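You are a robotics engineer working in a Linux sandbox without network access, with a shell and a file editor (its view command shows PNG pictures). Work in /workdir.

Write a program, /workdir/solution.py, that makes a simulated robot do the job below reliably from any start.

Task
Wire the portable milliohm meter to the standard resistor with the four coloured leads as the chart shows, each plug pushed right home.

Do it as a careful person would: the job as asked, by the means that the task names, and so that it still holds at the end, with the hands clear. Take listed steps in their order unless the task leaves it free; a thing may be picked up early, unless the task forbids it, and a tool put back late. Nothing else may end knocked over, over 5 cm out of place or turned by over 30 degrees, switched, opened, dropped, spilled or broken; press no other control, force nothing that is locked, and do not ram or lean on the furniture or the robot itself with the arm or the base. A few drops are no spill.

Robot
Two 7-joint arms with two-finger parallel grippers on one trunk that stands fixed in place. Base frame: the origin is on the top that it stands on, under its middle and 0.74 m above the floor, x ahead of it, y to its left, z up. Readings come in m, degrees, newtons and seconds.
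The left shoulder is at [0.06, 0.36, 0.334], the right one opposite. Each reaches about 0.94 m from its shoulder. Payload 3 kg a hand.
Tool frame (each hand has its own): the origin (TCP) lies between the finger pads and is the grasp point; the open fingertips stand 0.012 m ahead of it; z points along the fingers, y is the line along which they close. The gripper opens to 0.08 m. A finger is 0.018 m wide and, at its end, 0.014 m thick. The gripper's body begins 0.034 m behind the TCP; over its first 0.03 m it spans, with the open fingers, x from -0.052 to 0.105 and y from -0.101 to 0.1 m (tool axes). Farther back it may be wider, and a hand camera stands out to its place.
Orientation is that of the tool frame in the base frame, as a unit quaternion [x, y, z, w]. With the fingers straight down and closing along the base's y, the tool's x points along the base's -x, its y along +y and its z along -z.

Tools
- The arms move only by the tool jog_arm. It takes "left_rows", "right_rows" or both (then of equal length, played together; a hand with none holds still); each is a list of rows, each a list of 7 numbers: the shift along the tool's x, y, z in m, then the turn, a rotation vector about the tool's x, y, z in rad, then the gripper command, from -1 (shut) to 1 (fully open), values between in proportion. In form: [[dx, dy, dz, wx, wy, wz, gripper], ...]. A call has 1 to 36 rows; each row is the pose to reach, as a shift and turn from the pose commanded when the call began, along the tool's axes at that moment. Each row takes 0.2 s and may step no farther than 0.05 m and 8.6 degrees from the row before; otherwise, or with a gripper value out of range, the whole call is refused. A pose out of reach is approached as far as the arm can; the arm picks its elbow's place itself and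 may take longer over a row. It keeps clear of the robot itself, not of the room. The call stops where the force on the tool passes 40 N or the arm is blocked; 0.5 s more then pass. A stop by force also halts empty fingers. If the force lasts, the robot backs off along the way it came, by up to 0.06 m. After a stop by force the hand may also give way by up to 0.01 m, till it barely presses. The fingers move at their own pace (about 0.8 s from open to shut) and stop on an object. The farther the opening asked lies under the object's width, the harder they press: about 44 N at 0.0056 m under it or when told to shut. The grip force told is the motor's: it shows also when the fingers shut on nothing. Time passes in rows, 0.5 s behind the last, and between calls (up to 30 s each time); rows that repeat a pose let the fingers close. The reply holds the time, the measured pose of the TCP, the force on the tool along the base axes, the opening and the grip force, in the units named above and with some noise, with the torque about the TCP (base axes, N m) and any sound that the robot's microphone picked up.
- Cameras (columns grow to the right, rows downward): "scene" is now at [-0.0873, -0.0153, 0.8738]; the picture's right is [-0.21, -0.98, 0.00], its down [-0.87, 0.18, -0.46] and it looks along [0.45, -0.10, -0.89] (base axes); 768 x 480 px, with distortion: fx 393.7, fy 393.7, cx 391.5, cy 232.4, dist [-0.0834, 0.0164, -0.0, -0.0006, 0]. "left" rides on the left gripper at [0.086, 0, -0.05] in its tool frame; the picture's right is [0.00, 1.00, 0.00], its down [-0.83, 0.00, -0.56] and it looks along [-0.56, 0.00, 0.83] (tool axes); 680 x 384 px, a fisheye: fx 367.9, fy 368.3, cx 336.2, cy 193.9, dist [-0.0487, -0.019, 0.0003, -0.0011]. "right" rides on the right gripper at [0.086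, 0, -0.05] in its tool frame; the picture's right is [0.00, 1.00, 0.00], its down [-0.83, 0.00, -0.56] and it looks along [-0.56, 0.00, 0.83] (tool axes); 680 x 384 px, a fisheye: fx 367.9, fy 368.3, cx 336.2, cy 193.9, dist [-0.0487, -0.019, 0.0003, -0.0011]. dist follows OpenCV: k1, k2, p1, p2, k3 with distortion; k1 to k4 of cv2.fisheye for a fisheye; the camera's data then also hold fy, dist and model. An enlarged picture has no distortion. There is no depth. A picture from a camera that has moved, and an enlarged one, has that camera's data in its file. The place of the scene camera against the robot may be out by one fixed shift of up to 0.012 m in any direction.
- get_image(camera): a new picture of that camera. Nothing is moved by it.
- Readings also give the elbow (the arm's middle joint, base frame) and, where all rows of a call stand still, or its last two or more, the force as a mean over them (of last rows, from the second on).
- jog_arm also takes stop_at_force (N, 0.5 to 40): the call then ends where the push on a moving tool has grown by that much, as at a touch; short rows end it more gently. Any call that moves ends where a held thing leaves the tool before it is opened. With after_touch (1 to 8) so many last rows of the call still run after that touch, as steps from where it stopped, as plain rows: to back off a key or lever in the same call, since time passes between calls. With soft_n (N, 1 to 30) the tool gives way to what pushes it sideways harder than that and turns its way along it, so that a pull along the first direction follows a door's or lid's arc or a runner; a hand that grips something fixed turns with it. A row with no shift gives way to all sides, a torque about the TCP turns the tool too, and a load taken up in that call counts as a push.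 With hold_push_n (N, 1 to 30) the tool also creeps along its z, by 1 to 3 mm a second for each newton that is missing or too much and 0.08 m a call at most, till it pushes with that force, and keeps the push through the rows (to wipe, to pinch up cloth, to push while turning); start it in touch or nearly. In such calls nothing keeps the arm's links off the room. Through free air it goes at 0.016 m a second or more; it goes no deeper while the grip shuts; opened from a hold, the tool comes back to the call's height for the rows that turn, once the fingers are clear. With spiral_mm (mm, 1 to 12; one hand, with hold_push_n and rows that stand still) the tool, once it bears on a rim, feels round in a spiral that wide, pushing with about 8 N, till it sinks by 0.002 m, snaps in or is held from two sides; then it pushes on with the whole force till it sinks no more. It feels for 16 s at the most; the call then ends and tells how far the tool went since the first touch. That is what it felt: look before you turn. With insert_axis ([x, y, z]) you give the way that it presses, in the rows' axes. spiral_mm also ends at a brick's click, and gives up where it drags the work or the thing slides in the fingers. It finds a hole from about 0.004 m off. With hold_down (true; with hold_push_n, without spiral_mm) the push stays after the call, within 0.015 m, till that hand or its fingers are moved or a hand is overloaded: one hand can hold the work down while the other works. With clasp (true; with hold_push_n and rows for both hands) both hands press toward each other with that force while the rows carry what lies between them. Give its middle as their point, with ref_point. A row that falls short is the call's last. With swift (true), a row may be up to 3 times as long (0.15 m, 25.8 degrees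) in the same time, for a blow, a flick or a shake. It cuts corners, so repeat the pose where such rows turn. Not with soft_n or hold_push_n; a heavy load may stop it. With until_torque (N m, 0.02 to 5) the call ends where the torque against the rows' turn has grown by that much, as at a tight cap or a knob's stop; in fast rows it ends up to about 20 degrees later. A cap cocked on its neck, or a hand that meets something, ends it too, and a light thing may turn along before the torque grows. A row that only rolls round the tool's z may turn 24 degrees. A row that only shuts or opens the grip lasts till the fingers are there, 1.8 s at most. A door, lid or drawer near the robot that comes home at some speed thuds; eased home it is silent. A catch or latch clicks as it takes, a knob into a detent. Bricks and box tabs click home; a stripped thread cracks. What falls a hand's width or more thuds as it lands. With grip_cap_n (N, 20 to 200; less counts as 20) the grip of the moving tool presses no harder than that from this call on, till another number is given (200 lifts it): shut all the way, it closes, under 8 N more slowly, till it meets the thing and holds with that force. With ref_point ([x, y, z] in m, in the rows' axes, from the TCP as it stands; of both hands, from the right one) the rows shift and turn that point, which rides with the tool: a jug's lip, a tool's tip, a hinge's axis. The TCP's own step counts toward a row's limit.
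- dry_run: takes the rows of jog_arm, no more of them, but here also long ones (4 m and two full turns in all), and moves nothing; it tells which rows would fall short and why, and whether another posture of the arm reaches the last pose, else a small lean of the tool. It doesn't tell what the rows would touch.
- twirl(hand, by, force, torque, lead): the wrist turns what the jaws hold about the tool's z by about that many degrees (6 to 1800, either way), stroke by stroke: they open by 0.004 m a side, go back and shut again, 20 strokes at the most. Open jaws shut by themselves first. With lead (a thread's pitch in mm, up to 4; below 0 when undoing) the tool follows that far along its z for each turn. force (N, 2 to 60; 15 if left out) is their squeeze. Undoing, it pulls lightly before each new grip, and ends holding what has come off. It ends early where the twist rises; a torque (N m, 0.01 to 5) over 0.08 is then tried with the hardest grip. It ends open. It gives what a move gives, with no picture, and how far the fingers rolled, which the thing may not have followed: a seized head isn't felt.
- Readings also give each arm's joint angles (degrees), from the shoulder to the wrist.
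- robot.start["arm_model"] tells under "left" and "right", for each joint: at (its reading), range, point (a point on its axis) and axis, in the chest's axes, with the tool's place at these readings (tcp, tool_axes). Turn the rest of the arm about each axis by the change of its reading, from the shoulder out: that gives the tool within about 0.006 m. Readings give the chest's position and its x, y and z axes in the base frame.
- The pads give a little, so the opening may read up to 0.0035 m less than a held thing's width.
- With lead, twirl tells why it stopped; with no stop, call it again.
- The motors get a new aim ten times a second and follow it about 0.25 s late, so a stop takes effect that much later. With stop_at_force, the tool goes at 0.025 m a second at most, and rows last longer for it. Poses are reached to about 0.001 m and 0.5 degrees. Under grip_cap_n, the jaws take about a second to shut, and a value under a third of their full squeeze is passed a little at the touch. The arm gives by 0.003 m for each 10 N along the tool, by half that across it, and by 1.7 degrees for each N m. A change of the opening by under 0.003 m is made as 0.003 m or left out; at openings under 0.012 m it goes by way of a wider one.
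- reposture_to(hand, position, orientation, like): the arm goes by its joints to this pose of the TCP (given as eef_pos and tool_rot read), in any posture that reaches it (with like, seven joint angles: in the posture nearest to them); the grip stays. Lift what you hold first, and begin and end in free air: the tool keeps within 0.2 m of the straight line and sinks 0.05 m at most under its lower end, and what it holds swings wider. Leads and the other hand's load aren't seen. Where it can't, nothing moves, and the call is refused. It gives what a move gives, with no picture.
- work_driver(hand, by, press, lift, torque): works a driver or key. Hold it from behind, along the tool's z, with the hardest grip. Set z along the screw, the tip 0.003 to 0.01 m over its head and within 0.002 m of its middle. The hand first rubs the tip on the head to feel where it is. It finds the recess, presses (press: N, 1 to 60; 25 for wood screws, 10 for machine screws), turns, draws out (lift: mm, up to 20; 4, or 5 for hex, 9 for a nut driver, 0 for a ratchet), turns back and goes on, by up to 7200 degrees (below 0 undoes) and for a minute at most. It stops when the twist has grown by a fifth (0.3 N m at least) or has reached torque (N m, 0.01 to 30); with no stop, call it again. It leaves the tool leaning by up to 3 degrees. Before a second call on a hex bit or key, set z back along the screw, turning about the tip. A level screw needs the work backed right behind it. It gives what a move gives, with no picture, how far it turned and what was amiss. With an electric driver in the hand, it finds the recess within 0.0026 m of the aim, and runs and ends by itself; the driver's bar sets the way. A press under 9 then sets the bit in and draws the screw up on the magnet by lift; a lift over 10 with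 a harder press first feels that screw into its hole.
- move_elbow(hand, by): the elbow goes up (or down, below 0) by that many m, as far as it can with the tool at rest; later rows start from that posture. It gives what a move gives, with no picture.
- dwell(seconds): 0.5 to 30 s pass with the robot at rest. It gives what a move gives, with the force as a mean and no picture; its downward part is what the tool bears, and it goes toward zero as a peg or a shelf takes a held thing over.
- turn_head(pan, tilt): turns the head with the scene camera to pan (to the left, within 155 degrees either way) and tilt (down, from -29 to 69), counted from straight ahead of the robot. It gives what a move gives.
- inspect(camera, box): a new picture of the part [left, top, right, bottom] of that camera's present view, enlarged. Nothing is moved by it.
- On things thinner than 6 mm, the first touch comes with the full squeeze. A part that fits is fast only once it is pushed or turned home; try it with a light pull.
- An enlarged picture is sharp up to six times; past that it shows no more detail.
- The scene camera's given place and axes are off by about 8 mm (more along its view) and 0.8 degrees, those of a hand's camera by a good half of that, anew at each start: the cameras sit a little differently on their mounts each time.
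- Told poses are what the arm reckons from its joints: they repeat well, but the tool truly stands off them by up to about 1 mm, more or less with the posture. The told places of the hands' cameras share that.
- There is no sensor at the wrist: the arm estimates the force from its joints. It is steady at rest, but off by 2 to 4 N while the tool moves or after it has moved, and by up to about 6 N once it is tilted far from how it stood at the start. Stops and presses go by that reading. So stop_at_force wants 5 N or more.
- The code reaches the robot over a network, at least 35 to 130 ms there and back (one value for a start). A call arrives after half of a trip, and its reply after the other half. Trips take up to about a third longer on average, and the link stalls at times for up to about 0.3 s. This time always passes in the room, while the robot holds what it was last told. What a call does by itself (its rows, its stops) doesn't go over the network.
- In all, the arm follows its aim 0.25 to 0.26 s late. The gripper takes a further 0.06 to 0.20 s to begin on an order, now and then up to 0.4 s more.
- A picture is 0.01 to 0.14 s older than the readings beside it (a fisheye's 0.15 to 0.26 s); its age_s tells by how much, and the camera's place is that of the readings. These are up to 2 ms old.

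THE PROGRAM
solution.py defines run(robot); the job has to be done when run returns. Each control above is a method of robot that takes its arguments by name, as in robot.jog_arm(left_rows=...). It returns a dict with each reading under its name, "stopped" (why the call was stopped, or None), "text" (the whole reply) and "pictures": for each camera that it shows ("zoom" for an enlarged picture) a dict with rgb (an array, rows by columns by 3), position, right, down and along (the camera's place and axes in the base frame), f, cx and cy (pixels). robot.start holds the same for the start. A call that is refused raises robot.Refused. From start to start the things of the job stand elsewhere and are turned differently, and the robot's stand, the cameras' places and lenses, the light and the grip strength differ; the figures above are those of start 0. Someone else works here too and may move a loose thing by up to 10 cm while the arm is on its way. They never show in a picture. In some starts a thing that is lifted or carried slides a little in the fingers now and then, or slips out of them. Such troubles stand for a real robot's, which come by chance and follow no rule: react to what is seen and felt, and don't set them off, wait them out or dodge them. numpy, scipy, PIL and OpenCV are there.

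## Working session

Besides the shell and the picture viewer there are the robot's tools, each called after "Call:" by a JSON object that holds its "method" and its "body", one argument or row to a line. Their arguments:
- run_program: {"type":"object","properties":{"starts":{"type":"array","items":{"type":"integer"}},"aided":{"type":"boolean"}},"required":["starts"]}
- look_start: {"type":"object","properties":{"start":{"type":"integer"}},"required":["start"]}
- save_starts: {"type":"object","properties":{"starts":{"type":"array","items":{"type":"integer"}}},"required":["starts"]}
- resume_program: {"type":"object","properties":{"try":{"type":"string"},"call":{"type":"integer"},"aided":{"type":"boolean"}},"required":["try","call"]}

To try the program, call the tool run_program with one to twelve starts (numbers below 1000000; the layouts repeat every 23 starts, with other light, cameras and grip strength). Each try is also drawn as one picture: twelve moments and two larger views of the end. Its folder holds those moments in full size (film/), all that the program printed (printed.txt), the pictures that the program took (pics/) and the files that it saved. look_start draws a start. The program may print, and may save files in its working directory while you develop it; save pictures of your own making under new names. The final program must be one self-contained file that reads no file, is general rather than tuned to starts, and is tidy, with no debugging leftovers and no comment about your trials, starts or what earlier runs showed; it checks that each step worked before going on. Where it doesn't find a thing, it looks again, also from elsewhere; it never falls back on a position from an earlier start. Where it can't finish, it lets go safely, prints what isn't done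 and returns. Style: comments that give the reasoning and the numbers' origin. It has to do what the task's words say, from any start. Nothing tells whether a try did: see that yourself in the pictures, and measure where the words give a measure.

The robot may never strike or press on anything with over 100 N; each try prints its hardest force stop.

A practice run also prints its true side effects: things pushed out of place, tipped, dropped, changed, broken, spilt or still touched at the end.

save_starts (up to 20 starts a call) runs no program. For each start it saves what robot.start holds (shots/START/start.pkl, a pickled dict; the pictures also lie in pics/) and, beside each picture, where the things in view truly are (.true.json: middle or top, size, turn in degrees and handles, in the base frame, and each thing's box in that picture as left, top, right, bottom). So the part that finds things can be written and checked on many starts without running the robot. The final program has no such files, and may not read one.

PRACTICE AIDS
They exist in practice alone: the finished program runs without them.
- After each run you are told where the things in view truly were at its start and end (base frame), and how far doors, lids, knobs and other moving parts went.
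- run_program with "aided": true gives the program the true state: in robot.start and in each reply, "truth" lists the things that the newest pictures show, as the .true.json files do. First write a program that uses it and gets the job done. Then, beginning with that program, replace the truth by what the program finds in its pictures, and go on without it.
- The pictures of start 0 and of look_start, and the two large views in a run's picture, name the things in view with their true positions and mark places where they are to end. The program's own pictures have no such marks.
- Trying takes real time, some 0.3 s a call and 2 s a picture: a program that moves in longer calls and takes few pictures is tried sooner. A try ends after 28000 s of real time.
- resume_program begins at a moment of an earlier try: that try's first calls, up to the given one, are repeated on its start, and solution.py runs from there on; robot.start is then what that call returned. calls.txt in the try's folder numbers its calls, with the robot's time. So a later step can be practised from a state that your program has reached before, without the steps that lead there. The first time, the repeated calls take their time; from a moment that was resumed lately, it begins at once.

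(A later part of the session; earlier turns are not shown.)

```bash
cd /workdir && wc -l src/* && cat src/60_job.py
```

```text
  112 src/10_geometry.py
  133 src/20_sockets.py
  275 src/30_plugs.py
  253 src/40_arms.py
   97 src/50_bench.py
   65 src/55_grasps.py
  510 src/60_job.py
 1445 total


# ---------------------------------------------------------------------------- the job

# The hand works from behind a socket, so the resistor's front row (yellow, green) comes first.
ORDER = ("yellow", "green", "black", "red")
MOST_SETBACKS = 8
# Where the pin is tried, from the aim: a socket draws it in from about 1 mm off. The aim is least
# sure along x, where the plug may also turn in the fingers.
HOPS = 0.0014 * np.array([(0, 0, 0), (1, 0, 0), (-1, 0, 0), (0, 1, 0), (0, -1, 0), (2, 0, 0), (-2, 0, 0)])
# Dark corners and loops of cord score up to 0.47, plugs in plain view 0.6 and more.
SURE_SCORE = 0.52
# With the TCP this high, a lead (0.49 m of cord and a plug) hangs clear of the bench.
HANGING_HEIGHT = 0.58
# A plug takes up to about 25 N.
PUSH_FORCE = 30.0
# A plug's height is measured to about 0.4 mm; on a cord it stands 2 mm off home at least.
HOME_GAP = 0.0014
# Turns (degrees) that work a cord out from under a plug, and keep the gripper off the plugs next to it.
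TWISTS = (0, 0, 0, 0, 0, 7, 14, 21, 14, 7, 0, -7, -14, -21, -14, -7, 0, 0)
# A standing plug is taken as with this tilt, so that the hand's camera stays above the panel.
REGRIP_TILT = 58.0


class Job:
    def __init__(self, robot):
        readings = dict(robot.start)
        self.arms = [Arm(robot, readings, side) for side in ("left", "right")]
        self.troubles = (Setback, robot.Refused)
        self.bench = None
        self.sides = {}
        self.surveys = {}
        self.failed_grasps = []
        self.in_hand = None
        self.not_home = set()
        self.setbacks = dict.fromkeys(ORDER, 0)

    def other(self, arm):
        return self.arms[arm is self.arms[0]]

    def nearest_arm(self, place):
        return self.arms[int(place[1] < self.bench.beside_board(0, 0.0))]

    def rest(self, arm):
        """Takes an arm out to its own side, where it leaves the other the whole board."""
        pose = np.array([*(arm.base + 0.36 * heading(arm.sign * 65.0)), arm.sign * 65.0, 20.0])
        if not arm.is_at(pose):
            arm.swing(pose)

    # ------------------------------------------------------------------------ the kit

    def prepare(self):
        for arm in self.arms:
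            # The hands start as low as the chart's top, and a swing may dip by 5 cm.
            arm.move(shifted(arm.pose(), max(0.35 - arm.pose()[2], 0.0) * UP))
            self.rest(arm)
        found = [self.calibrate(arm) for arm in self.arms]
        self.bench = Bench({name: (found[0][name] + found[1][name]) / 2 for name in PANEL_HALF})

    def find_kit(self, arm):
        """Searches the part of the bench that both arms reach."""
        for x, y in ((0.32, -0.10), (0.28, -0.22), (0.36, 0.05), (0.45, -0.10), (0.30, 0.20)):
            arm.swing(viewpoint([x, y, PANEL_HEIGHT], 0.33, 0.0, CAMERA_DOWN_TILT))
            view = arm.look()
            collars = find_collars(view, (x, y), (0.18, 0.36))
            panels = {name: find_panel(view, collars, name) for name in PANEL_HALF}
            if all(pose is not None for pose in panels.values()):
                return view, Bench(panels)
        raise Setback("the meter and the resistor were not found")

    def calibrate(self, arm):
        """Finds the error of an arm's camera, and gives the panels' poses as that arm sees them."""
        view, bench = self.find_kit(arm)
        middle = bench.middle()
        views = [view]
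        for pose in (viewpoint(middle, 0.24, -90.0 * arm.sign, 10.0),
                     viewpoint(middle, 0.20, -180.0 * arm.sign, 0.0),
                     np.array([*(middle + (0.06, 0.0, 0.13)), -180.0 * arm.sign, -39.0])):
            if arm.reaches(arm.roomy(pose)):
                arm.move(arm.roomy(pose))
                views.append(arm.look())
        bench.travel(arm, shifted(arm.pose(), 0.12 * UP))
        self.rest(arm)
        sightings = []
        for view in views:
            pairs = [(name, view.project(place)) for place, _ in find_collars(view, middle, (0.09, 0.22))
                     for name in SOCKETS if np.linalg.norm(place - bench.socket(name)) < 0.021]
            if pairs:
                sightings.append((view.picture, *zip(*pairs)))
        arm.mount, panels = calibrate(sightings, bench.panels)
        #@ print("CAL", arm.mount, panels, [len(s[1]) for s in sightings])
        return panels

    def check_kit(self, arm):
        """Looks the panels over for one that has moved and for plugs that have come out."""
        self.rest(self.other(arm))
        arm.opening = FULL_OPENING
        arm.swing(arm.roomy(viewpoint(self.bench.middle(), 0.33, 0.0, 44.0)))
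        for panel, pose in self.bench.panels.items():
            view = arm.look(on_panel(pose, (0.0, 0.0)), 0.17)
            self.bench.follow(view, panel)
            #@ bare = self.bench.bare_sockets(view, panel); print("MOVED" if np.any(self.bench.panels[panel] != pose) else "OUT" if bare & self.bench.seated else "BARE", sorted(bare), self.bench.panels[panel])
            self.bench.seated -= self.bench.bare_sockets(view, panel)
        self.not_home &= self.bench.seated

    # ------------------------------------------------------------------------ taking up a plug

    def survey(self, sign, x, turn):
        """Three views of the bench to the left of the board (sign 1), to its right, or of the kit (0).
        With the hand turned inward by 90 degrees, the pictures' long side runs along x."""
        middle = np.array([x, self.bench.beside_board(sign, 0.2), 0.0])
        arm = self.arms[int(middle[1] < 0.0)]
        yaw = -turn * arm.sign
        self.rest(self.other(arm))
        arm.opening = FULL_OPENING
        views = []
        for way, offset, tilt in ((0.0, 0.05, 52.0), (90.0, 0.07, 42.0), (-90.0, 0.07, 42.0)):
            pose = arm.roomy(viewpoint(middle + offset * heading(yaw + way), 0.42, yaw, tilt))
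            (arm.move if views else arm.swing)(pose)
            views.append(arm.look())
        self.surveys[sign] = views
        return views, middle

    def is_loose(self, plug):
        """Tells a loose plug from one in its socket, and from marks on the panels' walls. One that
        lies on a known top is set to that top's height, which is surer than the measured one."""
        lying = self.bench.height(plug.middle) + BODY_HALF_WIDTH
        if abs(plug.middle[2] - lying) < 0.0105:
            plug.middle[2] = lying
        return plug.middle[2] >= lying and all(np.linalg.norm((plug.middle - self.bench.socket(name))[:2]) > 0.025
                                               for name in self.bench.seated)

    def grasp_options(self, target, loose):
        """The ways to take a plug or a piece of cord, as (cost, target, grasp)."""
        others = [plug for plug in loose if plug is not target]
        to_ends = [plug.middle - target.middle for plug in others if plug.colour == target.colour]
        options = []
        for grasp in all_grasps(self.arms):
            if isinstance(target, Cord):
                if grasp.tilt or grasp.skew:
                    continue
                # A cord is the last resort, and is best taken near its plug.
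                cost = 9 + 20 * min(map(np.linalg.norm, to_ends), default=0.2)
            else:
                # A doubtful find that does not lie on the bench top is seldom a plug.
                cost = 12 * (target.score < SURE_SCORE and target.middle[2] > BOARD_HEIGHT)
            if grasp.is_open(self.bench, target, 0.003, others):
                cost += sum(3 + 2 * (grasp.tilt == tried.tilt) for place, tried in self.failed_grasps
                            if np.linalg.norm(place - target.middle) < 0.02)
                cost += 4.5 * (grasp.arm is not self.nearest_arm(target.middle))
                options.append((cost + grasp.cost(target) + 8 * (1 - target.score), target, grasp))
        return options

    def search(self, colour):
        """Searches the bench for a lead's loose end. Gives the ways to take it or its cord, best first."""
        signs = sorted((1, -1, 0), key=lambda sign: sign != self.sides.get(colour))
        options = []
        for (x, turn), sign in itertools.product(((0.31, 0.0), (0.38, 90.0), (0.22, 0.0)), signs):
            try:
                views, middle = self.survey(sign, x, turn)
            except Setback:
                continue
            loose = [plug for any_colour in CHART for plug in locate_plugs(views, any_colour, middle, (0.28, 0.33))
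                     if self.is_loose(plug)]
            sure = {plug.colour for plug in loose if plug.score > SURE_SCORE}
            self.sides.update(dict.fromkeys(sure, sign))
            #@ print("SURVEY", sign, x, [(p.colour, p.middle.round(3).tolist(), round(yaw_of(-p.axis)), round(p.score, 2)) for p in loose])
            plugs = [plug for plug in loose if plug.colour == colour][:len(self.bench.free(CHART[colour]))]
            for target in plugs + locate_cords(views, colour, middle, (0.28, 0.33)):
                options += self.grasp_options(target, loose)
            if colour in sure and options:
                break
        return sorted(options, key=lambda option: option[0])

    def approach(self, colour):
        """Brings a hand over a lead's loose end, or failing that over its cord."""
        for _, target, grasp in self.search(colour)[:8]:
            arm, pose = grasp.arm, grasp.pose(target)
            #@ print("OPTION" if grasp.fits_socket else "TOW", type(grasp).__name__, type(target).__name__, round(_, 1), target.middle.round(3), arm.side, grasp.turn, grasp.tilt)
            self.rest(self.other(arm))
            arm.opening = grasp.opening + 0.006
            self.failed_grasps.append((target.middle, grasp))
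            self.bench.travel(arm, pose)
            if arm.reaches(shifted(pose, 0.04 * UP), pose):
                # Not all that stands on and round the bench is known, so the hand feels its way down.
                if arm.feel(shifted(pose, 0.04 * UP), 15.0, 0.02):
                    raise Setback(f"something stands over the {colour} lead")
                return target, grasp
        raise Setback(f"the {colour} lead could not be reached")

    def look_closely(self, arm, plug):
        view = arm.look(plug.middle, 0.05)
        for near in spot_plugs(view, plug.colour, plug.middle, (0.04, 0.04), plug.middle[2]):
            if np.linalg.norm(near.middle - plug.middle) < 0.015 and near.axis @ plug.axis > 0.9:
                return max((fit_plug(view, guess, UP, 0.005, 12.0) for guess in (near, near.on_edge())),
                           key=lambda fit: fit.score)
        raise Setback(f"the {plug.colour} plug is not where it was seen")

    def take(self, target, grasp):
        arm, pose = grasp.arm, grasp.pose(target)
        arm.opening = grasp.opening
        arm.move(shifted(pose, 0.018 * UP), step=0.01)
        arm.feel(pose, 8.0)
        # Fingers that stand on a cord stop 3 mm short, and still take the plug.
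        if arm.pose()[2] > pose[2] + (0.0035 if grasp.fits_socket else 0.007):
            raise Setback(f"something is in the way at the {target.colour} lead")
        if not target.is_alone_in(arm.grip(0.0)):
            arm.grip(GRASP_OPENING)
            raise Setback(f"the fingers did not close on the {target.colour} lead alone")
        self.failed_grasps.pop()
        self.in_hand = target, grasp

    def tow(self, cord, grasp):
        """Draws a plug that no finger gets beside into the open, by its cord. The cord is let fall
        from low down; laid down, it would coil round the fingers."""
        arm = grasp.arm
        self.take(cord, grasp)
        way = (self.bench.kit[0] + 0.08, self.bench.beside_board(self.nearest_arm(cord.middle).sign, 0.2)) - cord.middle[:2]
        # Little slack is sure to be left toward a plug that is in its socket.
        pull = np.append(way * min(1.0, 0.08 / np.linalg.norm(way)), 0.12)
        arm.feel(shifted(arm.pose(), pull), 10.0, 0.02)
        arm.grip(2 * GRASP_OPENING)
        self.in_hand = None
        self.lift(arm)

    def parking_places(self, colour, near):
        """Where a plug could lie in the open, its cord (0.49 m) running straight toward its socket.
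        Places that a hand can take it from and that are free of other leads come first."""
        seated = self.bench.seated.intersection(CHART[colour])
        anchor = min((self.bench.socket(name) * (1, 1, 0) for name in seated or CHART[colour]),
                     key=lambda socket: np.linalg.norm(socket - near))
        places = [Plug(colour, anchor + distance * heading(sign * bearing) + BODY_HALF_WIDTH * UP,
                       level_axes(heading(sign * (bearing + 10.0))))
                  for bearing, distance, sign in itertools.product((70.0, 85.0, 55.0, 100.0), (0.32, 0.28, 0.36), (1, -1))]

        def drawback(place):
            arm = self.nearest_arm(place.middle)
            patch = level_grid(place.middle, (0.04, 0.03), 0.002, PIN_RADIUS, yaw_of(place.axis))
            clutter = sum(view.sample(patch, colour_map(view, other)).mean()
                          for view in self.surveys.get(arm.sign, ()) for other in CHART if other != colour)
            # The cord may turn the plug a little once it is let go.
            blocked = sum(not Grasp(arm, turn).is_open(self.bench, place, 0.02) for turn in (-MOST_SKEW, 0.0, MOST_SKEW))
            return blocked, round(clutter / 0.05)

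        return sorted(places, key=drawback)

    def lay_down(self):
        target, grasp = self.in_hand
        arm = grasp.arm
        straight = Grasp(arm, grasp.turn - grasp.skew, grasp.tilt)
        self.rest(self.other(arm))
        for place in self.parking_places(target.colour, target.middle):
            pose = shifted(straight.pose(place), 0.003 * UP)
            if straight.is_open(self.bench, place, 0.01):
                self.bench.travel(arm, pose)
                if arm.reaches(pose):
                    if not arm.feel(shifted(pose, 0.02 * UP), 15.0, 0.02):
                        arm.feel(pose, 6.0)
                    break
        self.let_go(arm)
        self.lift(arm)

    def let_go(self, arm):
        """Opens the fingers and draws them back along their length."""
        self.in_hand = None
        arm.grip(0.022)
        arm.move(drawn_back(arm.pose(), 0.04))

    def pick(self, colour):
        """Takes a plug so that it fits a socket; one that lies badly for that is moved first.
        Gives the arm, and the plug in its tool frame."""
        for _ in range(4):
            target, grasp = self.approach(colour)
            arm = grasp.arm
            if isinstance(target, Cord):
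                self.tow(target, grasp)
                continue
            self.take(self.look_closely(arm, target), grasp)
            if grasp.fits_socket:
                held = grasp.holding(colour)
                return arm, held.on_edge() if arm.reading("width") > WIDEST_FLAT else held
            self.lay_down()
        raise Setback(f"the {colour} plug does not come to lie where it can be taken")

    # ------------------------------------------------------------------------ plugging in

    def carry_first(self, arm, colour, socket, end):
        """Carries a lead's first plug. The lead is lifted right off the bench, where it comes free of
        the others and untwists; its second plug is then set down in the open."""
        place = self.parking_places(colour, socket)[0]
        start = arm.pose()
        # The cord arches out of the plug, and hangs 5 cm from the TCP.
        over = np.array([*(place.tip - 0.05 * heading(end[3]))[:2], HANGING_HEIGHT, end[3], 0.0])
        self.bench.travel(arm, shifted(start, TRAVEL_HEIGHT * UP),
                          np.array([*(start + over)[:2] / 2, HANGING_HEIGHT, 0.7 * start[3] + 0.3 * end[3], 10.0]))
        self.bench.travel(arm, over)
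        arm.settle()
        #@ self.arms[0].robot.get_image(camera="scene"); print("HANG", place.middle, over)
        self.bench.travel(arm, shifted((over + end) / 2, 0.04 * UP), end)

    def carry_second(self, arm, socket, twin, end):
        """Carries a lead's second plug. High behind the first one, the cord comes off the panels and
        cannot wind round the fingers. Coming down in front of the board then leaves the slack there,
        clear of the sockets and at least 0.17 m inward of the arms' feet."""
        front = max(self.bench.kit[0] - 0.14, 0.15)
        inward = abs(arm.base[1]) - 0.17
        high, low = np.clip([0.75 * twin[1] + 0.25 * socket[1], 0.3 * twin[1] + 0.7 * socket[1]], -inward, inward)
        yaw = arm.easy_yaw(socket, 180.0)
        self.bench.travel(arm, np.array([twin[0] + 0.05, twin[1], 0.39, yaw, -40.0]))
        self.bench.travel(arm, np.array([front, high, 0.35, yaw, -40.0]),
                          np.array([front, low, TRAVEL_HEIGHT, yaw, -40.0]), end)

    def watch_post(self, watcher, target, twin):
        """From where the idle hand sees a plug at target from the side, against the plain bench and
        not in line with its twin."""
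        backdrop = self.bench.beside_board(-watcher.sign, 0.24)
        tilt = 90.0 + CAMERA_DOWN_TILT - np.degrees(np.arctan2(target[2], abs(backdrop - target[1])))
        for slant, distance in sorted(itertools.product((0, 10, 20, 30), (0.30, 0.38, 0.46)),
                                      key=lambda pair: pair[0] + 150 * pair[1]):
            pose = viewpoint(target, distance, watcher.sign * (90.0 - slant), tilt)
            if (watcher.stretch(pose) > 0.27 and not watcher.is_cramped(pose) and self.bench.clearance(pose, 0.02) > 0.03
                    and abs((twin - target) @ tool_axes(pose)[:, 1]) > 0.02):
                break
        return pose

    def take_aim(self, arm, held, name):
        """Measures how the plug now sits in the fingers, and where its socket is. Gives both, or
        None if either is hidden. Each camera is trusted across its line of sight only."""
        arm.settle()
        pose = arm.pose()
        axes = tool_axes(pose)
        watcher = self.other(arm)
        socket = self.bench.socket(name)
        own = self.bench.sockets_seen(arm.look(socket, 0.035), socket, 0.03)
        view = watcher.look(socket + [(0.0, 0.05, 0.0), (0.0, -0.05, 0.0), (0.05, 0.0, 0.0)], 0.025)
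        across = self.bench.sockets_seen(view, socket, 0.13)
        guess = turned_in_hand(held, 5.0).out_of(pose[:3], axes)
        view = watcher.look(guess.middle, 0.04)
        if across:
            # The watcher sees the plug as far off as it sees the nearest socket.
            view.origin -= across[min(across, key=lambda other: np.linalg.norm(self.bench.socket(other) - socket))]
        seen = fit_plug(view, guess, axes[:, 1], 0.008, 25.0)
        #@ s = seen.into(pose[:3], axes); print("SEEN %.0f s%.0f" % (pitch_of(s), seen.score * 100), (s.middle[::2] * 1000).round(1), "own", [(v * 1000).round(1)[:2] for n, v in own.items()], "acr", len(across), "" if pin_shows(view, seen) else "NOPIN")
        if not pin_shows(view, seen) or name not in {**own, **across}:
            return None
        return seen.into(pose[:3], axes), socket + (own.get(name, np.zeros(3)) @ axes[:, 1]) * axes[:, 1]

    def sideways_error(self, arm, held, socket):
        """With the pin just over the socket, the hand's own camera sees both at once. Gives by how
        much the aim has to go to the side, or nothing if either is hidden."""
        view = arm.look(socket + 0.016 * UP, 0.028)
        pose = arm.pose()
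        side = tool_axes(pose)[:, 1]
        plug = held.out_of(pose[:3], tool_axes(pose))
        collar, seen = fit_collar(view, socket)
        pin = fit_plug(view, plug, np.cross(plug.axis, side), 0.003, 5.0)
        #@ print("SIDE %.1f %.1f" % ((collar - socket) @ side * 1000, (pin.tip - plug.tip) @ side * 1000), round(seen, 2), pin_shows(view, pin))
        return (seen > 0.4 and pin_shows(view, pin)) * (collar - socket - pin.tip + plug.tip) @ side * side

    def enter(self, arm, held, name, shown):
        """Sets the pin into the socket's mouth. Gives the hand's pose with the plug right home."""
        yaw = arm.easy_yaw(shown[:3], self.bench.panels[SOCKETS[name][0]][2] + 180.0)
        for hop in HOPS:
            arm.move(shown)
            aim = self.take_aim(arm, held, name)
            if aim is None:
                # A turn to and fro swings the cord out of the line of sight.
                self.bench.travel(arm, shown + (-0.03, 0.0, 0.12, -30.0 * arm.sign, 0.0), shown)
                arm.move(shifted(shown, (0.0, 0.015, 0.0)))
                aim = self.take_aim(arm, held, name)
            if aim is None:
                raise Setback(f"the {held.colour} plug or socket {name} cannot be seen")
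            held, socket = aim
            # Past 51 degrees the hand's camera would meet the panel; a socket rights a plug by 6 more.
            if not 22.0 < pitch_of(held) < 57.0:
                raise Setback(f"the {held.colour} plug has turned too far in the fingers")
            home = pose_with(held.tip, socket + hop - (PIN_LENGTH + 0.0004) * UP, yaw, -min(pitch_of(held), 51.0))
            arm.move(shifted(home, 0.05 * UP), shifted(home, 0.021 * UP), step=0.012)
            home = shifted(home, self.sideways_error(arm, held, socket))
            arm.move(shifted(home, 0.019 * UP))
            arm.heard_snap = False
            # On the rim the pin stops 16 mm short of home, in the mouth 10 mm.
            arm.feel(shifted(home, 0.009 * UP), 6.0, 0.0015)
            #@ print("LEFT", ((arm.pose() - home)[:3] * 1000).round(1))
            if arm.pose()[2] < home[2] + 0.013:
                return home
        raise Setback(f"the {held.colour} plug did not find socket {name}")

    def press(self, arm, name, twist=False):
        """Pushes straight down until the hand sinks no more, then takes most of the load off."""
        pose, socket = arm.pose(), self.bench.socket(name)
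        downward = (-UP @ tool_axes(pose)).tolist()
        if twist:
            pivot = (socket - pose[:3]) @ tool_axes(pose)
            arm.jog(arm.rows([pose_with(pivot, socket, pose[3] + turn, pose[4]) for turn in TWISTS]),
                    hold_push_n=0.7 * PUSH_FORCE, insert_axis=downward)
        for _ in range(4):
            before = arm.pose()[2]
            arm.jog(np.zeros((6, 6)), hold_push_n=PUSH_FORCE, insert_axis=downward)
            if before - arm.pose()[2] < 0.0004:
                break
        # Leaning as it does, the arm gives by about 0.2 mm for each newton.
        arm.jog(arm.rows([shifted(arm.pose(), 0.00021 * max(arm.reading("contact_force")[2] - 3.0, 0.0) * UP)]))

    def push_home(self, arm, colour, name, home):
        """Presses a plug whose pin is in the socket's mouth, until it is seen to be right home."""
        if not arm.feel(shifted(home, -0.003 * UP), 12.0, 0.002) and not arm.heard_snap:
            raise Setback(f"the {colour} plug gave way in the fingers at socket {name}")
        socket = self.bench.socket(name)
        grasp = Grasp(arm, 0.0, REGRIP_TILT)
        hold = pose_with(grasp.holding(colour).tip, socket - PIN_LENGTH * UP, home[3], REGRIP_TILT - 90.0)
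        for attempt in range(5):
            self.press(arm, name, twist=attempt + arm.heard_snap > 1)
            self.bench.seated.add(name)
            self.not_home.add(name)
            self.let_go(arm)
            arm.move(drawn_back(hold, 0.04))
            gap = gap_under(arm.look(socket + 0.024 * UP, 0.032), colour, socket)
            #@ print("GAP", gap and round(gap * 1000, 1), "snap" * arm.heard_snap)
            if gap is None and not arm.heard_snap:
                self.bench.seated.remove(name)
                raise Setback(f"the {colour} plug did not stay in socket {name}")
            if gap is None or gap < HOME_GAP:
                self.not_home.remove(name)
                return
            # Let go, the plug has righted itself in the socket; a new grip then pushes it straight.
            arm.feel(shifted(hold, min(gap, 0.005) * UP), 10.0)
            if arm.grip(0.0) < 0.0098:
                raise Setback(f"the {colour} plug could not be taken again in socket {name}")
            self.in_hand = Plug(colour, socket, level_axes(-UP)), grasp
        # A plug that has not latched comes out freely. Pulling harder than this would lift the panel.
        if not arm.feel(shifted(arm.pose(), PIN_LENGTH * UP), 9.0, 0.001):
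            self.bench.seated.remove(name)
            raise Setback(f"the {colour} plug does not go home in socket {name}")
        self.press(arm, name, twist=True)
        self.let_go(arm)

    def connect(self, colour):
        """Puts one more plug of that lead into its socket."""
        self.check_kit(self.arms[self.sides.get(colour, 1) < 0])
        arm, held = self.pick(colour)
        name, twin = sorted(CHART[colour], key=lambda name: (
            name in self.bench.seated, abs(self.bench.socket(name)[1] - arm.pose()[1])))
        watcher = self.other(arm)
        stage = self.bench.socket(name) + 0.085 * UP
        #@ print("=====", colour, name, arm.side)
        post = self.watch_post(watcher, stage, self.bench.socket(twin))
        shown = pose_with(held.middle, stage, arm.easy_yaw(stage, post[3] + 90.0 * watcher.sign), -pitch_of(held))
        if twin in self.bench.seated:
            self.carry_second(arm, self.bench.socket(name), self.bench.socket(twin), shown)
        else:
            self.carry_first(arm, colour, self.bench.socket(name), shown)
        arm.move(shown)
        watcher.opening = FULL_OPENING
        watcher.swing(post)
        self.push_home(arm, colour, name, self.enter(arm, held, name, shown))
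        self.bench.travel(arm, shifted(arm.pose(), 0.14 * UP))

    # ------------------------------------------------------------------------ seeing it through

    def attempt(self, step, *arguments):
        """Runs a step and tells whether it worked."""
        try:
            step(*arguments)
        except self.troubles as trouble:
            print(f"Setback: {trouble}")
            return False
        return True

    def lift(self, arm):
        arm.move(shifted(arm.pose(), 0.025 * UP), step=0.005)
        self.bench.travel(arm, shifted(arm.pose(), max(0.28 - arm.pose()[2], 0.0) * UP))

    def clear_hands(self):
        """After a setback: lifts both hands, and lays down what one of them still holds."""
        for arm in self.arms:
            if arm.reading("width") < THINNEST_CORD:
                arm.opening = GRASP_OPENING
            self.attempt(self.lift, arm)
        if self.in_hand:
            arm = self.in_hand[1].arm
            if arm.opening == 0.0 and not self.attempt(self.lay_down):
                self.attempt(self.let_go, arm)
            self.in_hand = None

    def unfinished(self):
        return [colour for colour in ORDER if self.bench is None or self.bench.free(CHART[colour])]

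    def wire(self):
        while True:
            colours = [colour for colour in self.unfinished() if self.setbacks[colour] < MOST_SETBACKS]
            if not colours:
                return
            if not self.attempt(self.connect, colours[0]):
                self.setbacks[colours[0]] += 1
                self.clear_hands()
            if not self.unfinished():
                self.attempt(self.check_kit, self.arms[1])


def run(robot):
    job = Job(robot)
    if job.attempt(job.prepare) or job.attempt(job.prepare):
        job.wire()
    for arm in job.arms:
        job.attempt(job.rest, arm)
    for colour in job.unfinished():
        print("Not done: the {} lead does not join {} and {}.".format(colour, *CHART[colour]))
    for name in sorted(job.not_home):
        print(f"Not done: the plug in socket {name} was not seen to be right home.")
```

```bash
cd /workdir && cat src/10_geometry.py src/20_sockets.py src/30_plugs.py
```

```text
import itertools

import cv2
import numpy as np
from scipy.optimize import least_squares
from scipy.spatial.transform import Rotation

UP = np.array([0.0, 0.0, 1.0])

# The chart: lead colour -> (socket of the meter, socket of the resistor).
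CHART = {"red": ("I+", "C1"), "yellow": ("U+", "P1"), "green": ("U-", "P2"), "black": ("I-", "C2")}

# Sizes of the parts (m), measured in enlarged pictures. A panel's frame has its origin in the
# panel's middle, x toward the top of its lettering and y to the reader's left.
PANEL_HEIGHT = 0.068
BOARD_HEIGHT = 0.012
PANEL_HALF = {"meter": (0.070, 0.105), "resistor": (0.070, 0.075)}
SOCKETS = {
    "I+": ("meter", "red", (-0.035, 0.0675)),
    "U+": ("meter", "yellow", (-0.035, 0.0225)),
    "U-": ("meter", "green", (-0.035, -0.0225)),
    "I-": ("meter", "black", (-0.035, -0.0675)),
    "C1": ("resistor", "brass", (0.030, 0.040)),
    "P1": ("resistor", "brass", (-0.028, 0.040)),
    "C2": ("resistor", "brass", (0.030, -0.040)),
    "P2": ("resistor", "brass", (-0.028, -0.040)),
}
COLLAR_RADIUS = 0.0093
COLLAR_HEIGHT = PANEL_HEIGHT + 0.0004


# ---------------------------------------------------------------------------- geometry

def unit(vector):
    vector = np.asarray(vector, float)
    return vector / np.linalg.norm(vector, axis=-1, keepdims=True)


def heading(yaw):
    """The level unit vector of a direction given in degrees from x toward y."""
    yaw = np.radians(yaw)
    return np.stack([np.cos(yaw), np.sin(yaw), np.zeros_like(yaw)], -1)


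def yaw_of(vector):
    return float(np.degrees(np.arctan2(vector[1], vector[0])))


def wrap(angle, middle=0.0):
    return (angle - middle + 180.0) % 360.0 - 180.0 + middle


def turn2d(yaw):
    cos, sin, _ = heading(yaw)
    return np.array([[cos, -sin], [sin, cos]])


def on_panel(pose, local, height=COLLAR_HEIGHT):
    """Base-frame points of panel-frame points, for a panel at pose (x, y, yaw)."""
    flat = np.asarray(local) @ turn2d(pose[2]).T + pose[:2]
    return np.concatenate([flat, np.full(flat.shape[:-1] + (1,), height)], -1)


def ramp(value, low, high):
    return np.clip((value - low) / (high - low), 0.0, 1.0)


def level_grid(middle, half, step, height, yaw=0.0):
    """A raster of points on a level plane: rows run along its x, columns along its y."""
    along_x, along_y = (np.arange(-round(h / step), round(h / step) + 1) * step for h in half)
    local = np.stack(np.meshgrid(along_x, along_y, indexing="ij"), -1)
    return on_panel(np.array([middle[0], middle[1], yaw]), local, height).astype(np.float32)


class View:
    """A picture with its camera. mount is that camera's error (shift, turn) in its own axes."""

    def __init__(self, picture, mount=np.zeros(6)):
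        self.picture, self.mount = picture, mount
        self.rgb = np.asarray(picture["rgb"], np.float32)
        told = np.column_stack([picture["right"], picture["down"], picture["along"]])
        self.origin = np.asarray(picture["position"]) + told @ mount[:3]
        self.axes = told @ Rotation.from_rotvec(mount[3:]).as_matrix()
        self.focal = np.array([picture["f"], picture.get("fy", picture["f"])])
        self.centre = np.array([picture["cx"], picture["cy"]])
        self.size = np.array(self.rgb.shape[1::-1])
        self.colours = {}

    def project(self, points):
        local = (np.asarray(points) - self.origin) @ self.axes
        flat = local[..., :2] / np.maximum(local[..., 2:], 1e-4)
        model, dist = self.picture.get("model"), self.picture.get("dist")
        if dist is not None:
            radius = np.maximum(np.hypot(flat[..., :1], flat[..., 1:]), 1e-9)
            if model == "fisheye":
                angle = np.arctan(radius)
                flat = flat * (angle / radius * np.polyval([*dist[::-1], 1.0], angle * angle))
            else:
                # The tangential terms come to less than a pixel.
                flat = flat * np.polyval([dist[4], dist[1], dist[0], 1.0], radius * radius)
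        return flat * self.focal + self.centre

    def shows(self, points, margin=2):
        pixels = self.project(points)
        return np.all((pixels > margin) & (pixels < self.size - 1 - margin), -1)

    def sample(self, points, image=None):
        """The picture's (or image's) values at base-frame points; 0 outside the picture."""
        image = self.rgb if image is None else image
        pixels = np.clip(self.project(points), -9, 9999).astype(np.float32)
        values = cv2.remap(image, pixels.reshape(len(pixels), -1, 2), None, cv2.INTER_LINEAR)
        return values.reshape(pixels.shape[:-1] + image.shape[2:])


# ---------------------------------------------------------------------------- sockets

SPOKES = heading(np.arange(0.0, 360.0, 7.5))


def peak_offset(profiles):
    """Sub-sample place of each row's maximum, by a parabola through its three top values."""
    rows = np.arange(len(profiles))
    top = np.clip(profiles.argmax(1), 1, profiles.shape[1] - 2)
    before, at, after = (profiles[rows, top + k] for k in (-1, 0, 1))
    return top + np.clip(0.5 * (before - after) / np.minimum(before - 2 * at + after, -1e-9), -1, 1)


def fit_collar(view, guess):
    """Fits a circle to a collar's outer edge. Gives its middle and the share of the edge seen."""
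    step = 0.0002
    radii = COLLAR_RADIUS + np.arange(-12, 13) * step
    middle = np.array([guess[0], guess[1], COLLAR_HEIGHT])
    for _ in range(2):
        colours = view.sample(middle + SPOKES[:, None] * radii[:, None])
        contrast = unit(np.median(colours[:, -1] - colours[:, 0], 0) + 1e-6)
        edge = (peak_offset(np.gradient(colours @ contrast, axis=1)) - 12) * step
        terms = np.column_stack([SPOKES[:, :2], np.ones(len(SPOKES))])
        weight = np.ones(len(SPOKES))
        for _ in range(6):
            fit = np.linalg.lstsq(terms * weight[:, None], edge * weight, rcond=None)[0]
            miss = np.abs(edge - terms @ fit)
            weight = 1.0 / (1.0 + (miss / 0.0004) ** 2)
        middle[:2] += fit[:2]
    return middle, float(np.mean(miss < 0.0005)) * (abs(fit[2]) < 0.001)


def collar_kind(ring, panel):
    """Names a collar from its colour against that of the panel round it."""
    red, green, blue = ring / (panel + 1.0)
    if red + green > 2.7 or (red > 1.25 * blue and green > 1.1 * blue and blue > 0.85):
        return "brass"
    if red > 1.3 * green:
        return "red"
    if green > 1.15 * red:
        return "green"
    return "yellow" if green > 1.15 * blue else "black"


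def find_collars(view, middle, half):
    """All free socket collars within a level window, as (middle, kind)."""
    step = 0.001
    grid = level_grid(middle, half, step, COLLAR_HEIGHT)
    plan = view.sample(grid)
    radius = np.hypot(*np.mgrid[-14:15, -14:15]) * step
    zones = []
    # A collar is an even ring from 5 to 9.3 mm, on an even panel, round a middle of another colour.
    for inner, outer in ((0.0, 0.004), (0.006, 0.0083), (0.0108, 0.0128)):
        kernel = ((radius >= inner) & (radius <= outer)).astype(np.float32)
        kernel /= kernel.sum()
        mean = cv2.filter2D(plan, -1, kernel)
        zones.append((mean, (cv2.filter2D(plan * plan, -1, kernel) - mean * mean).sum(2)))
    (core, _), (ring, ring_spread), (panel, panel_spread) = zones
    contrast = np.minimum(((ring - panel) ** 2).sum(2), 6.0 * ((ring - core) ** 2).sum(2))
    score = contrast / (ring_spread + panel_spread + 100.0)
    collars = []
    for row, col in np.argwhere((score > 1.2) & (score == cv2.dilate(score, np.ones((15, 15))))):
        place, seen = fit_collar(view, grid[row, col])
        if seen > 0.7:
            collars.append((place, collar_kind(ring[row, col], panel[row, col])))
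    return collars


def is_bare(view, place):
    """Whether the collar at place shows neither plug nor cord: it is of one colour all round, and
    so is the panel next to it. Shadows come to 0.18 at most, a black plug on brass to 0.36."""
    radii = np.add.outer((0.007, 0.0115), (-0.0006, 0.0, 0.0006))
    rings = np.log(view.sample(place + np.multiply.outer(radii, SPOKES)).mean(1) + 15.0)
    odd = rings - np.median(rings, 1, keepdims=True)
    shade = odd.mean(2, keepdims=True)
    return np.sum(np.hypot(np.linalg.norm(odd - shade, axis=2), 0.5 * shade[..., 0]) > 0.25) < 3


def panel_poses(collars, names, yaw=0.0):
    """All poses of a panel that put these of its sockets on collars. A single one leaves the yaw as given."""
    layout = np.array([SOCKETS[name][2] for name in names])
    poses = []
    for (first, _), (last, _) in itertools.product(collars, repeat=2):
        if len(names) > 1:
            yaw = wrap(yaw_of(last - first) - yaw_of(layout[-1] - layout[0]))
        pose = np.array([*((first + last)[:2] - turn2d(yaw) @ (layout[0] + layout[-1])) / 2, yaw])
        nearest = [min(collars, key=lambda collar: np.linalg.norm(collar[0] - place))
                   for place in on_panel(pose, layout)]
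        misses = np.linalg.norm([place for place, _ in nearest] - on_panel(pose, layout), axis=1)
        # Glare may bleach the colour of one collar in four.
        alike = np.mean([kind == SOCKETS[name][1] for (_, kind), name in zip(nearest, names)])
        if misses.max() < 0.005 and alike >= 0.75:
            poses.append(pose)
    return poses


def find_panel(view, collars, panel):
    """The pose of a panel all of whose four sockets are among the collars, or None."""
    names = [name for name in SOCKETS if SOCKETS[name][0] == panel]

    def lettering(pose):
        # The resistor's sockets fit both ways round; each label stands 20 mm above its socket.
        labels = on_panel(pose, np.add([SOCKETS[name][2] for name in names], (0.020, 0.0)))
        return sum(view.sample(level_grid(label, (0.007, 0.010), 0.001, PANEL_HEIGHT, pose[2])).std()
                   for label in labels)

    return max(panel_poses(collars, names), key=lettering, default=None)


def calibrate(sightings, panels):
    """Solves for a hand camera's mounting error and the panels' poses from (picture, socket, pixel).

    The sockets stand still while the hand turns over them, so what seems to move is that error.
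    """
    def unpack(values):
        return values[:6], dict(zip(panels, values[6:].reshape(-1, 3)))

    def misses(values):
        mount, poses = unpack(values)
        # Priors from the stated mounting errors (about 5 mm, more along the view, and half a
        # degree); a sighting is good to 0.5 mm, as the arm's own reckoning is.
        out = [mount[:3] / (0.0035, 0.0035, 0.006), mount[3:] / 0.006]
        for picture, names, pixels in sightings:
            view = View({**picture, "rgb": np.zeros((1, 1, 3))}, mount)
            places = np.array([on_panel(poses[SOCKETS[n][0]], SOCKETS[n][2]) for n in names])
            metres = np.linalg.norm(places - view.origin, axis=1, keepdims=True) / view.focal
            out.append(((view.project(places) - pixels) * metres / 0.0005).ravel())
        return np.concatenate(out)

    start = np.concatenate([np.zeros(6), *panels.values()])
    return unpack(least_squares(misses, start, loss="soft_l1", f_scale=2.0, x_scale="jac").x)


# ---------------------------------------------------------------------------- plugs

# A plug (m): a square body with rounded edges, the pin ahead of it, a boot and the cord behind.
BODY_HALF_LENGTH = 0.015
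BODY_HALF_WIDTH = 0.006
BODY_ROUNDING = 0.002
PIN_LENGTH = 0.016
PIN_RADIUS = 0.002
PIN_REACH = BODY_HALF_LENGTH + PIN_LENGTH
# The boot's two rims: their radii, and their heights over the collar with the plug right home.
BOOT_RADII = (0.0031, 0.0046)
BOOT_HEIGHTS = (0.0392, 0.0286)
# Openings as they read on a plug held by its flats and on a cord; the pads give 1 to 2 mm.
WIDEST_FLAT, THINNEST_CORD = 0.0125, 0.001
# Where its outline is checked, from the body's middle: along the boot, the body and the pin.
STATIONS = np.concatenate([np.linspace(-0.024, -0.018, 4), np.linspace(-0.012, 0.012, 11),
                           np.linspace(0.019, 0.029, 8)])


def likeness(rgb, colour):
    """From 0 to 1, how much pixels look like a lead of that colour, or like the blue bench.

    Each ramp lies between the lead's own values and those of its nearest look-alike: yellow for
    red, the wooden board for yellow, the shaded bench for green and black.
    """
    red, green, blue = np.moveaxis(rgb, -1, 0)
    top = np.maximum(np.maximum(red, green), blue) + 3.0
    if colour == "red":
        return ramp((red - np.maximum(green, blue)) / top, 0.25, 0.45)
    if colour == "yellow":
        return ramp((np.minimum(red, green) - blue) / top, 0.30, 0.43)
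    if colour == "green":
        return ramp((green - np.maximum(red, blue)) / top, 0.10, 0.26)
    bluish = (blue - red) / top
    if colour == "blue":
        return ramp(bluish, 0.30, 0.40)
    # How blue the bench comes out depends on the camera: 0.5 to 0.6.
    bench = np.median(np.append(bluish[bluish > 0.4], 0.5))
    tint = (np.maximum(red, green) - np.minimum(np.minimum(red, green), blue)) / top
    return ramp(bench - bluish, 0.08, 0.24) * ramp(tint, 0.42, 0.26) * ramp(top, 140.0, 105.0) * (top > 3.0)


def colour_map(view, colour):
    if colour not in view.colours:
        view.colours[colour] = likeness(cv2.GaussianBlur(view.rgb, (0, 0), 0.6), colour).astype(np.float32)
    return view.colours[colour]


class Plug:
    """A plug's pose: the middle of its body, and axes (toward the pin, sideways, upward)."""

    def __init__(self, colour, middle, axes, score=0.0):
        self.colour, self.middle, self.axes, self.score = colour, np.asarray(middle, float), axes, score
        self.axis = axes[:, 0]
        self.tip = self.middle + PIN_REACH * self.axis

    def out_of(self, origin, axes):
        """This plug, given in a frame with that origin and those axes, in the frame round it."""
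        return Plug(self.colour, origin + axes @ self.middle, axes @ self.axes, self.score)

    def into(self, origin, axes):
        return self.out_of(-origin @ axes, axes.T)

    def on_edge(self):
        """This plug rolled onto an edge, as a twisted cord may hold it."""
        roll = Rotation.from_euler("x", 45.0, degrees=True).as_matrix()
        return Plug(self.colour, self.middle, self.axes @ roll, self.score)

    def is_alone_in(self, opening):
        """Whether fingers that have shut to that opening hold this and no cord with it."""
        return 0.0098 < opening < WIDEST_FLAT * np.abs(self.axes[2, 1:]).sum()


class Cord(Plug):
    """A straight piece of cord, given as a plug that would lie in its place."""

    def is_alone_in(self, opening):
        return THINNEST_CORD < opening < 0.005


def level_axes(axis):
    """Axes with the first along axis and the second level."""
    side = unit(np.cross(UP, axis) + [0.0, 1e-9, 0.0])
    return np.column_stack([axis, side, np.cross(axis, side)])


def stencil(along, across):
    return np.array(list(itertools.product(along, across))) / 1000.0


# Where a plug's colour has to be, and where not, in mm along and across it from the body's middle.
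BODY_MARKS = stencil((-13, -9, -4, 0, 4, 9, 13), (-4, 0, 4))
BOOT_MARKS = stencil((-18, -20, -22, -25, -28), (0,))
FLANK_MARKS = stencil((-12, -6, 0, 6, 12), (-11, -8.5, 8.5, 11))
NECK_MARKS = stencil((-20, -24), (-9, -6, 6, 9))
FRONT_MARKS = stencil((19, 22, 26), (-4, 0, 4))
CORD_MARKS = stencil(range(-15, 16, 3), (0,))


def shares(view, colour, middles, axes, *stencils):
    """For each stencil, laid on these middles and directions: how much of it shows that colour."""
    frames = np.stack([axes, unit(np.cross(axes, middles - view.origin))], 1)
    return [view.sample(middles[:, None] + marks @ frames, colour_map(view, colour)).mean(1) for marks in stencils]


def plug_score(view, colour, middles, axes):
    """From 0 to 1, how well plugs with these middles and directions match the picture."""
    body, boot, flank, neck, front = shares(view, colour, middles, axes,
                                            BODY_MARKS, BOOT_MARKS, FLANK_MARKS, NECK_MARKS, FRONT_MARKS)
    score = body ** 2 * (0.3 + 0.7 * boot) * (1.0 - flank) * (1.0 - 0.6 * neck) * (1.0 - 0.7 * front)
    if colour == "black":
        # In dim light a pin passes for black as well, but it is still the brighter end.
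        pin, boot = (view.sample(middles[:, None] + way * BOOT_MARKS[:, :1] * axes[:, None])[..., 0].mean(1)
                     for way in (-1, 1))
        score *= ramp(pin / (boot + 1.0), 0.5, 1.1)
    return score


def distinct(found):
    """The likely ones among finds, best first and each once. A cord across a plug halves its score."""
    plugs = []
    for plug in sorted(found, key=lambda plug: -plug.score):
        if plug.score > 0.3 and all(np.linalg.norm(plug.middle - other.middle) > 0.011 for other in plugs):
            plugs.append(plug)
    return plugs


def spot_plugs(view, colour, middle, half, height=BODY_HALF_WIDTH):
    """Plug-shaped blobs within a level window, best first, placed as if they lay at that height."""
    step = 0.0015
    grid = level_grid(middle, half, step, height)
    mask = (view.sample(grid, colour_map(view, colour)) > 0.5).astype(np.uint8)
    depth = cv2.GaussianBlur(cv2.distanceTransform(mask, cv2.DIST_L2, 5), (0, 0), 1.0) * step
    # A cord is 2 mm deep, a plug's body 6 mm, and more where it lies nearer to the camera.
    cores = (depth > 0.0037) & (depth < 0.014) & (depth == cv2.dilate(depth, np.ones((11, 11))))
    seeds = []
    for seed in grid[cores].astype(float):
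        if all(np.linalg.norm(seed - other) > 0.007 for other in seeds):
            seeds.append(seed)
    tries = np.array(list(itertools.product(np.arange(0, 360, 10), np.arange(-12, 13, 3) / 1000.0)))
    axes = heading(tries[:, 0])
    found = []
    for seed in seeds:
        middles = seed + axes * tries[:, 1:]
        scores = plug_score(view, colour, middles, axes)
        best = scores.argmax()
        found.append(Plug(colour, middles[best], level_axes(axes[best]), float(scores[best])))
    return distinct(found)


def outline(plug, view):
    """The sides of boot, body and pin, and the body's front, as that view shows them. Each entry is
    a point from the body's middle and its outward direction."""
    sight = unit(plug.middle - view.origin)
    across = unit(np.cross(plug.axis, sight))
    ahead, toward = np.cross(sight, across), np.cross(plug.axis, across)
    inner = BODY_HALF_WIDTH - BODY_ROUNDING
    half_width = inner * np.abs(across @ plug.axes).sum() + BODY_ROUNDING
    widths = np.interp(STATIONS, (-0.025, -0.015, -0.014, 0.015, 0.016),
                       (*BOOT_RADII, half_width, half_width, PIN_RADIUS))
    sides = [(station * plug.axis + width * normal, normal)
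             for normal in (across, -across) for station, width in zip(STATIONS, widths)]
    edge = ((BODY_HALF_LENGTH - BODY_ROUNDING) * plug.axis + inner * np.sign(ahead @ toward) * toward
            + BODY_ROUNDING * ahead)
    front = [(edge + offset * across, ahead) for offset in np.linspace(-0.0036, 0.0036, 7)]
    return np.array(sides), np.array(front)


def crispness(view, points, steps):
    """From 0 to 1, how sharp an edge lies between the points a step before and behind these."""
    change = np.linalg.norm(view.sample(points + steps) - view.sample(points - steps), axis=-1)
    return change / (change + 20.0)


def edge_contrast(view, colour, points, normals, bare=False):
    """Up to 1, how well an outline (the last axis but one) follows an edge. Half of it is for any
    crisp step, half for the lead's colour ending there. On bare metal that colour counts against
    it, since a cord is just as thick as the pin; not so black, which the pin mirrors."""
    steps = normals[..., None, :] * np.linspace(0.00025, 0.0014, 4)[:, None]
    within, without = (view.sample(points[..., None, :] + way * steps, colour_map(view, colour)).mean(-1)
                       for way in (-1, 1))
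    coloured = np.where(bare, -0.5 * within * (colour != "black"), within - without)
    return 0.5 * (coloured + crispness(view, points, steps[..., 0, :])).mean(-1)


def pin_shows(view, plug):
    """Whether both sides of the pin show in their places: true fits come to 0.5 and more, misfits to 0.44."""
    points, normals = outline(plug, view)[0].swapaxes(0, 1)
    sides = crispness(view, plug.middle + points, 0.0003 * normals).reshape(2, -1)
    return sides[:, STATIONS > BODY_HALF_LENGTH].mean(1).min() > 0.47


def fit_plug(view, plug, normal, reach, turn):
    """Slides (within reach) and turns (within turn, degrees) the plug in the plane square to
    normal until its outline fits the view. Its score is then the contrast of that outline."""
    across = np.cross(normal, plug.axis)
    on_pin = np.tile(STATIONS > BODY_HALF_LENGTH, 2)
    middle, axes = plug.middle, plug.axes
    for span, angle in ((reach, turn), (reach / 5, turn / 5)):
        sides, front = outline(Plug(plug.colour, middle, axes), view)
        turns = Rotation.from_rotvec(np.radians(np.linspace(-angle, angle, 21))[:, None] * normal).as_matrix()
        shifts = np.linspace(-span, span, 21)[:, None] * across
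        points, normals = np.einsum("tij,pkj->ktpi", turns, sides)
        contrast = edge_contrast(view, plug.colour, middle + shifts[:, None, None] + points, normals, on_pin)
        shift, turned = np.unravel_index(contrast.argmax(), contrast.shape)
        middle, axes = middle + shifts[shift], turns[turned] @ axes
        points, normals = np.einsum("ij,pkj->kpi", turns[turned], front)
        slides = np.linspace(-span, span, 41)[:, None] * axes[:, 0]
        ending = edge_contrast(view, plug.colour, middle + slides[:, None] + points, normals)
        if ending.max() > 0.25:
            middle = middle + slides[ending.argmax()]
    return Plug(plug.colour, middle, axes, float(contrast.max()))


def locate_plugs(views, colour, middle, half):
    """The plugs that two or more views agree on, best first. Where the lines of sight meet tells a
    plug's height, and rules out look-alikes on the floor or on the hand itself."""
    plugs = []
    heights = np.arange(-0.004, PANEL_HEIGHT + 0.02, 0.002)[:, None]
    for view in views:
        for blob in spot_plugs(view, colour, middle, half):
            sight = blob.middle - view.origin
            middles = view.origin + sight * (heights - view.origin[2]) / sight[2]
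            scores = np.sort([plug_score(other, colour, middles, np.broadcast_to(blob.axis, middles.shape))
                              for other in views], 0)
            total = scores.sum(0)
            weights = np.maximum(total - 0.9 * total.max(), 0.0) + 1e-9
            agreement = float(np.sqrt(scores[-2:, total.argmax()].prod()))
            plugs.append(Plug(colour, np.average(middles, 0, weights), blob.axes, agreement))
    return distinct(plugs)


def vivid(view):
    """The view with the colours of thin things raised: a cord three pixels wide takes on the bench's."""
    detail = view.rgb - cv2.medianBlur(view.rgb.astype(np.uint8), 11)
    rgb = np.clip(view.rgb + 0.6 * (detail - detail.mean(2, keepdims=True)), 1, 255)
    return View({**view.picture, "rgb": rgb}, view.mount)


def locate_cords(views, colour, middle, half):
    """Straight pieces of a cord, about 3 cm apart, that most of the views show lying on the bench top."""
    views = [vivid(view) for view in views]
    grid = level_grid(middle, half, 0.0015, PIN_RADIUS)
    # Blurred by 3 mm, a cord comes to about 0.5 and a plug's body to nearly 1.
    seen = cv2.GaussianBlur(np.median([view.sample(grid, colour_map(view, colour)) for view in views], 0), (0, 0), 2.0)
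    axes = heading(np.arange(0.0, 180.0, 6.0))
    cords = []
    for seed in grid[(seen > 0.2) & (seen < 0.85) & (seen == cv2.dilate(seen, np.ones((21, 21))))]:
        middles = np.broadcast_to(seed, axes.shape)
        # Bare bench on both sides leaves room for the fingers, and rules out the furniture's dark edges.
        line, bench = np.median([shares(view, colour, middles, axes, CORD_MARKS)
                                 + shares(view, "blue", middles, axes, FLANK_MARKS) for view in views], 0)
        scores = line - 4.0 * (1.0 - bench)
        cords.append(Cord(colour, (*seed[:2], BODY_HALF_WIDTH), level_axes(axes[scores.argmax()]), float(scores.max())))
    return distinct(cords)


def gap_under(view, colour, socket):
    """How far the plug in that socket stands off home, in a view from the side; None if none shows.

    It goes by the two rims of the boot, which stand clear of any cord on the panel."""
    toward = unit((view.origin - socket) * (1, 1, 0))
    across = np.cross(UP, toward)
    body = socket + 0.018 * UP + BODY_MARKS @ np.array([UP, across])
    if view.sample(body, colour_map(view, colour)).mean() < 0.5:
        return None
    gaps = np.arange(-0.0015, 0.012, 0.0001)
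    score = 1.0
    for height, radius in zip(BOOT_HEIGHTS, BOOT_RADII):
        rims = (socket + radius * toward + (height + gaps)[:, None, None] * UP
                + np.linspace(-0.9, 0.9, 15)[:, None] * radius * across)
        score = score * crispness(view, rims, 0.0002 * UP).mean(1)
    return float(gaps[score.argmax()])
```

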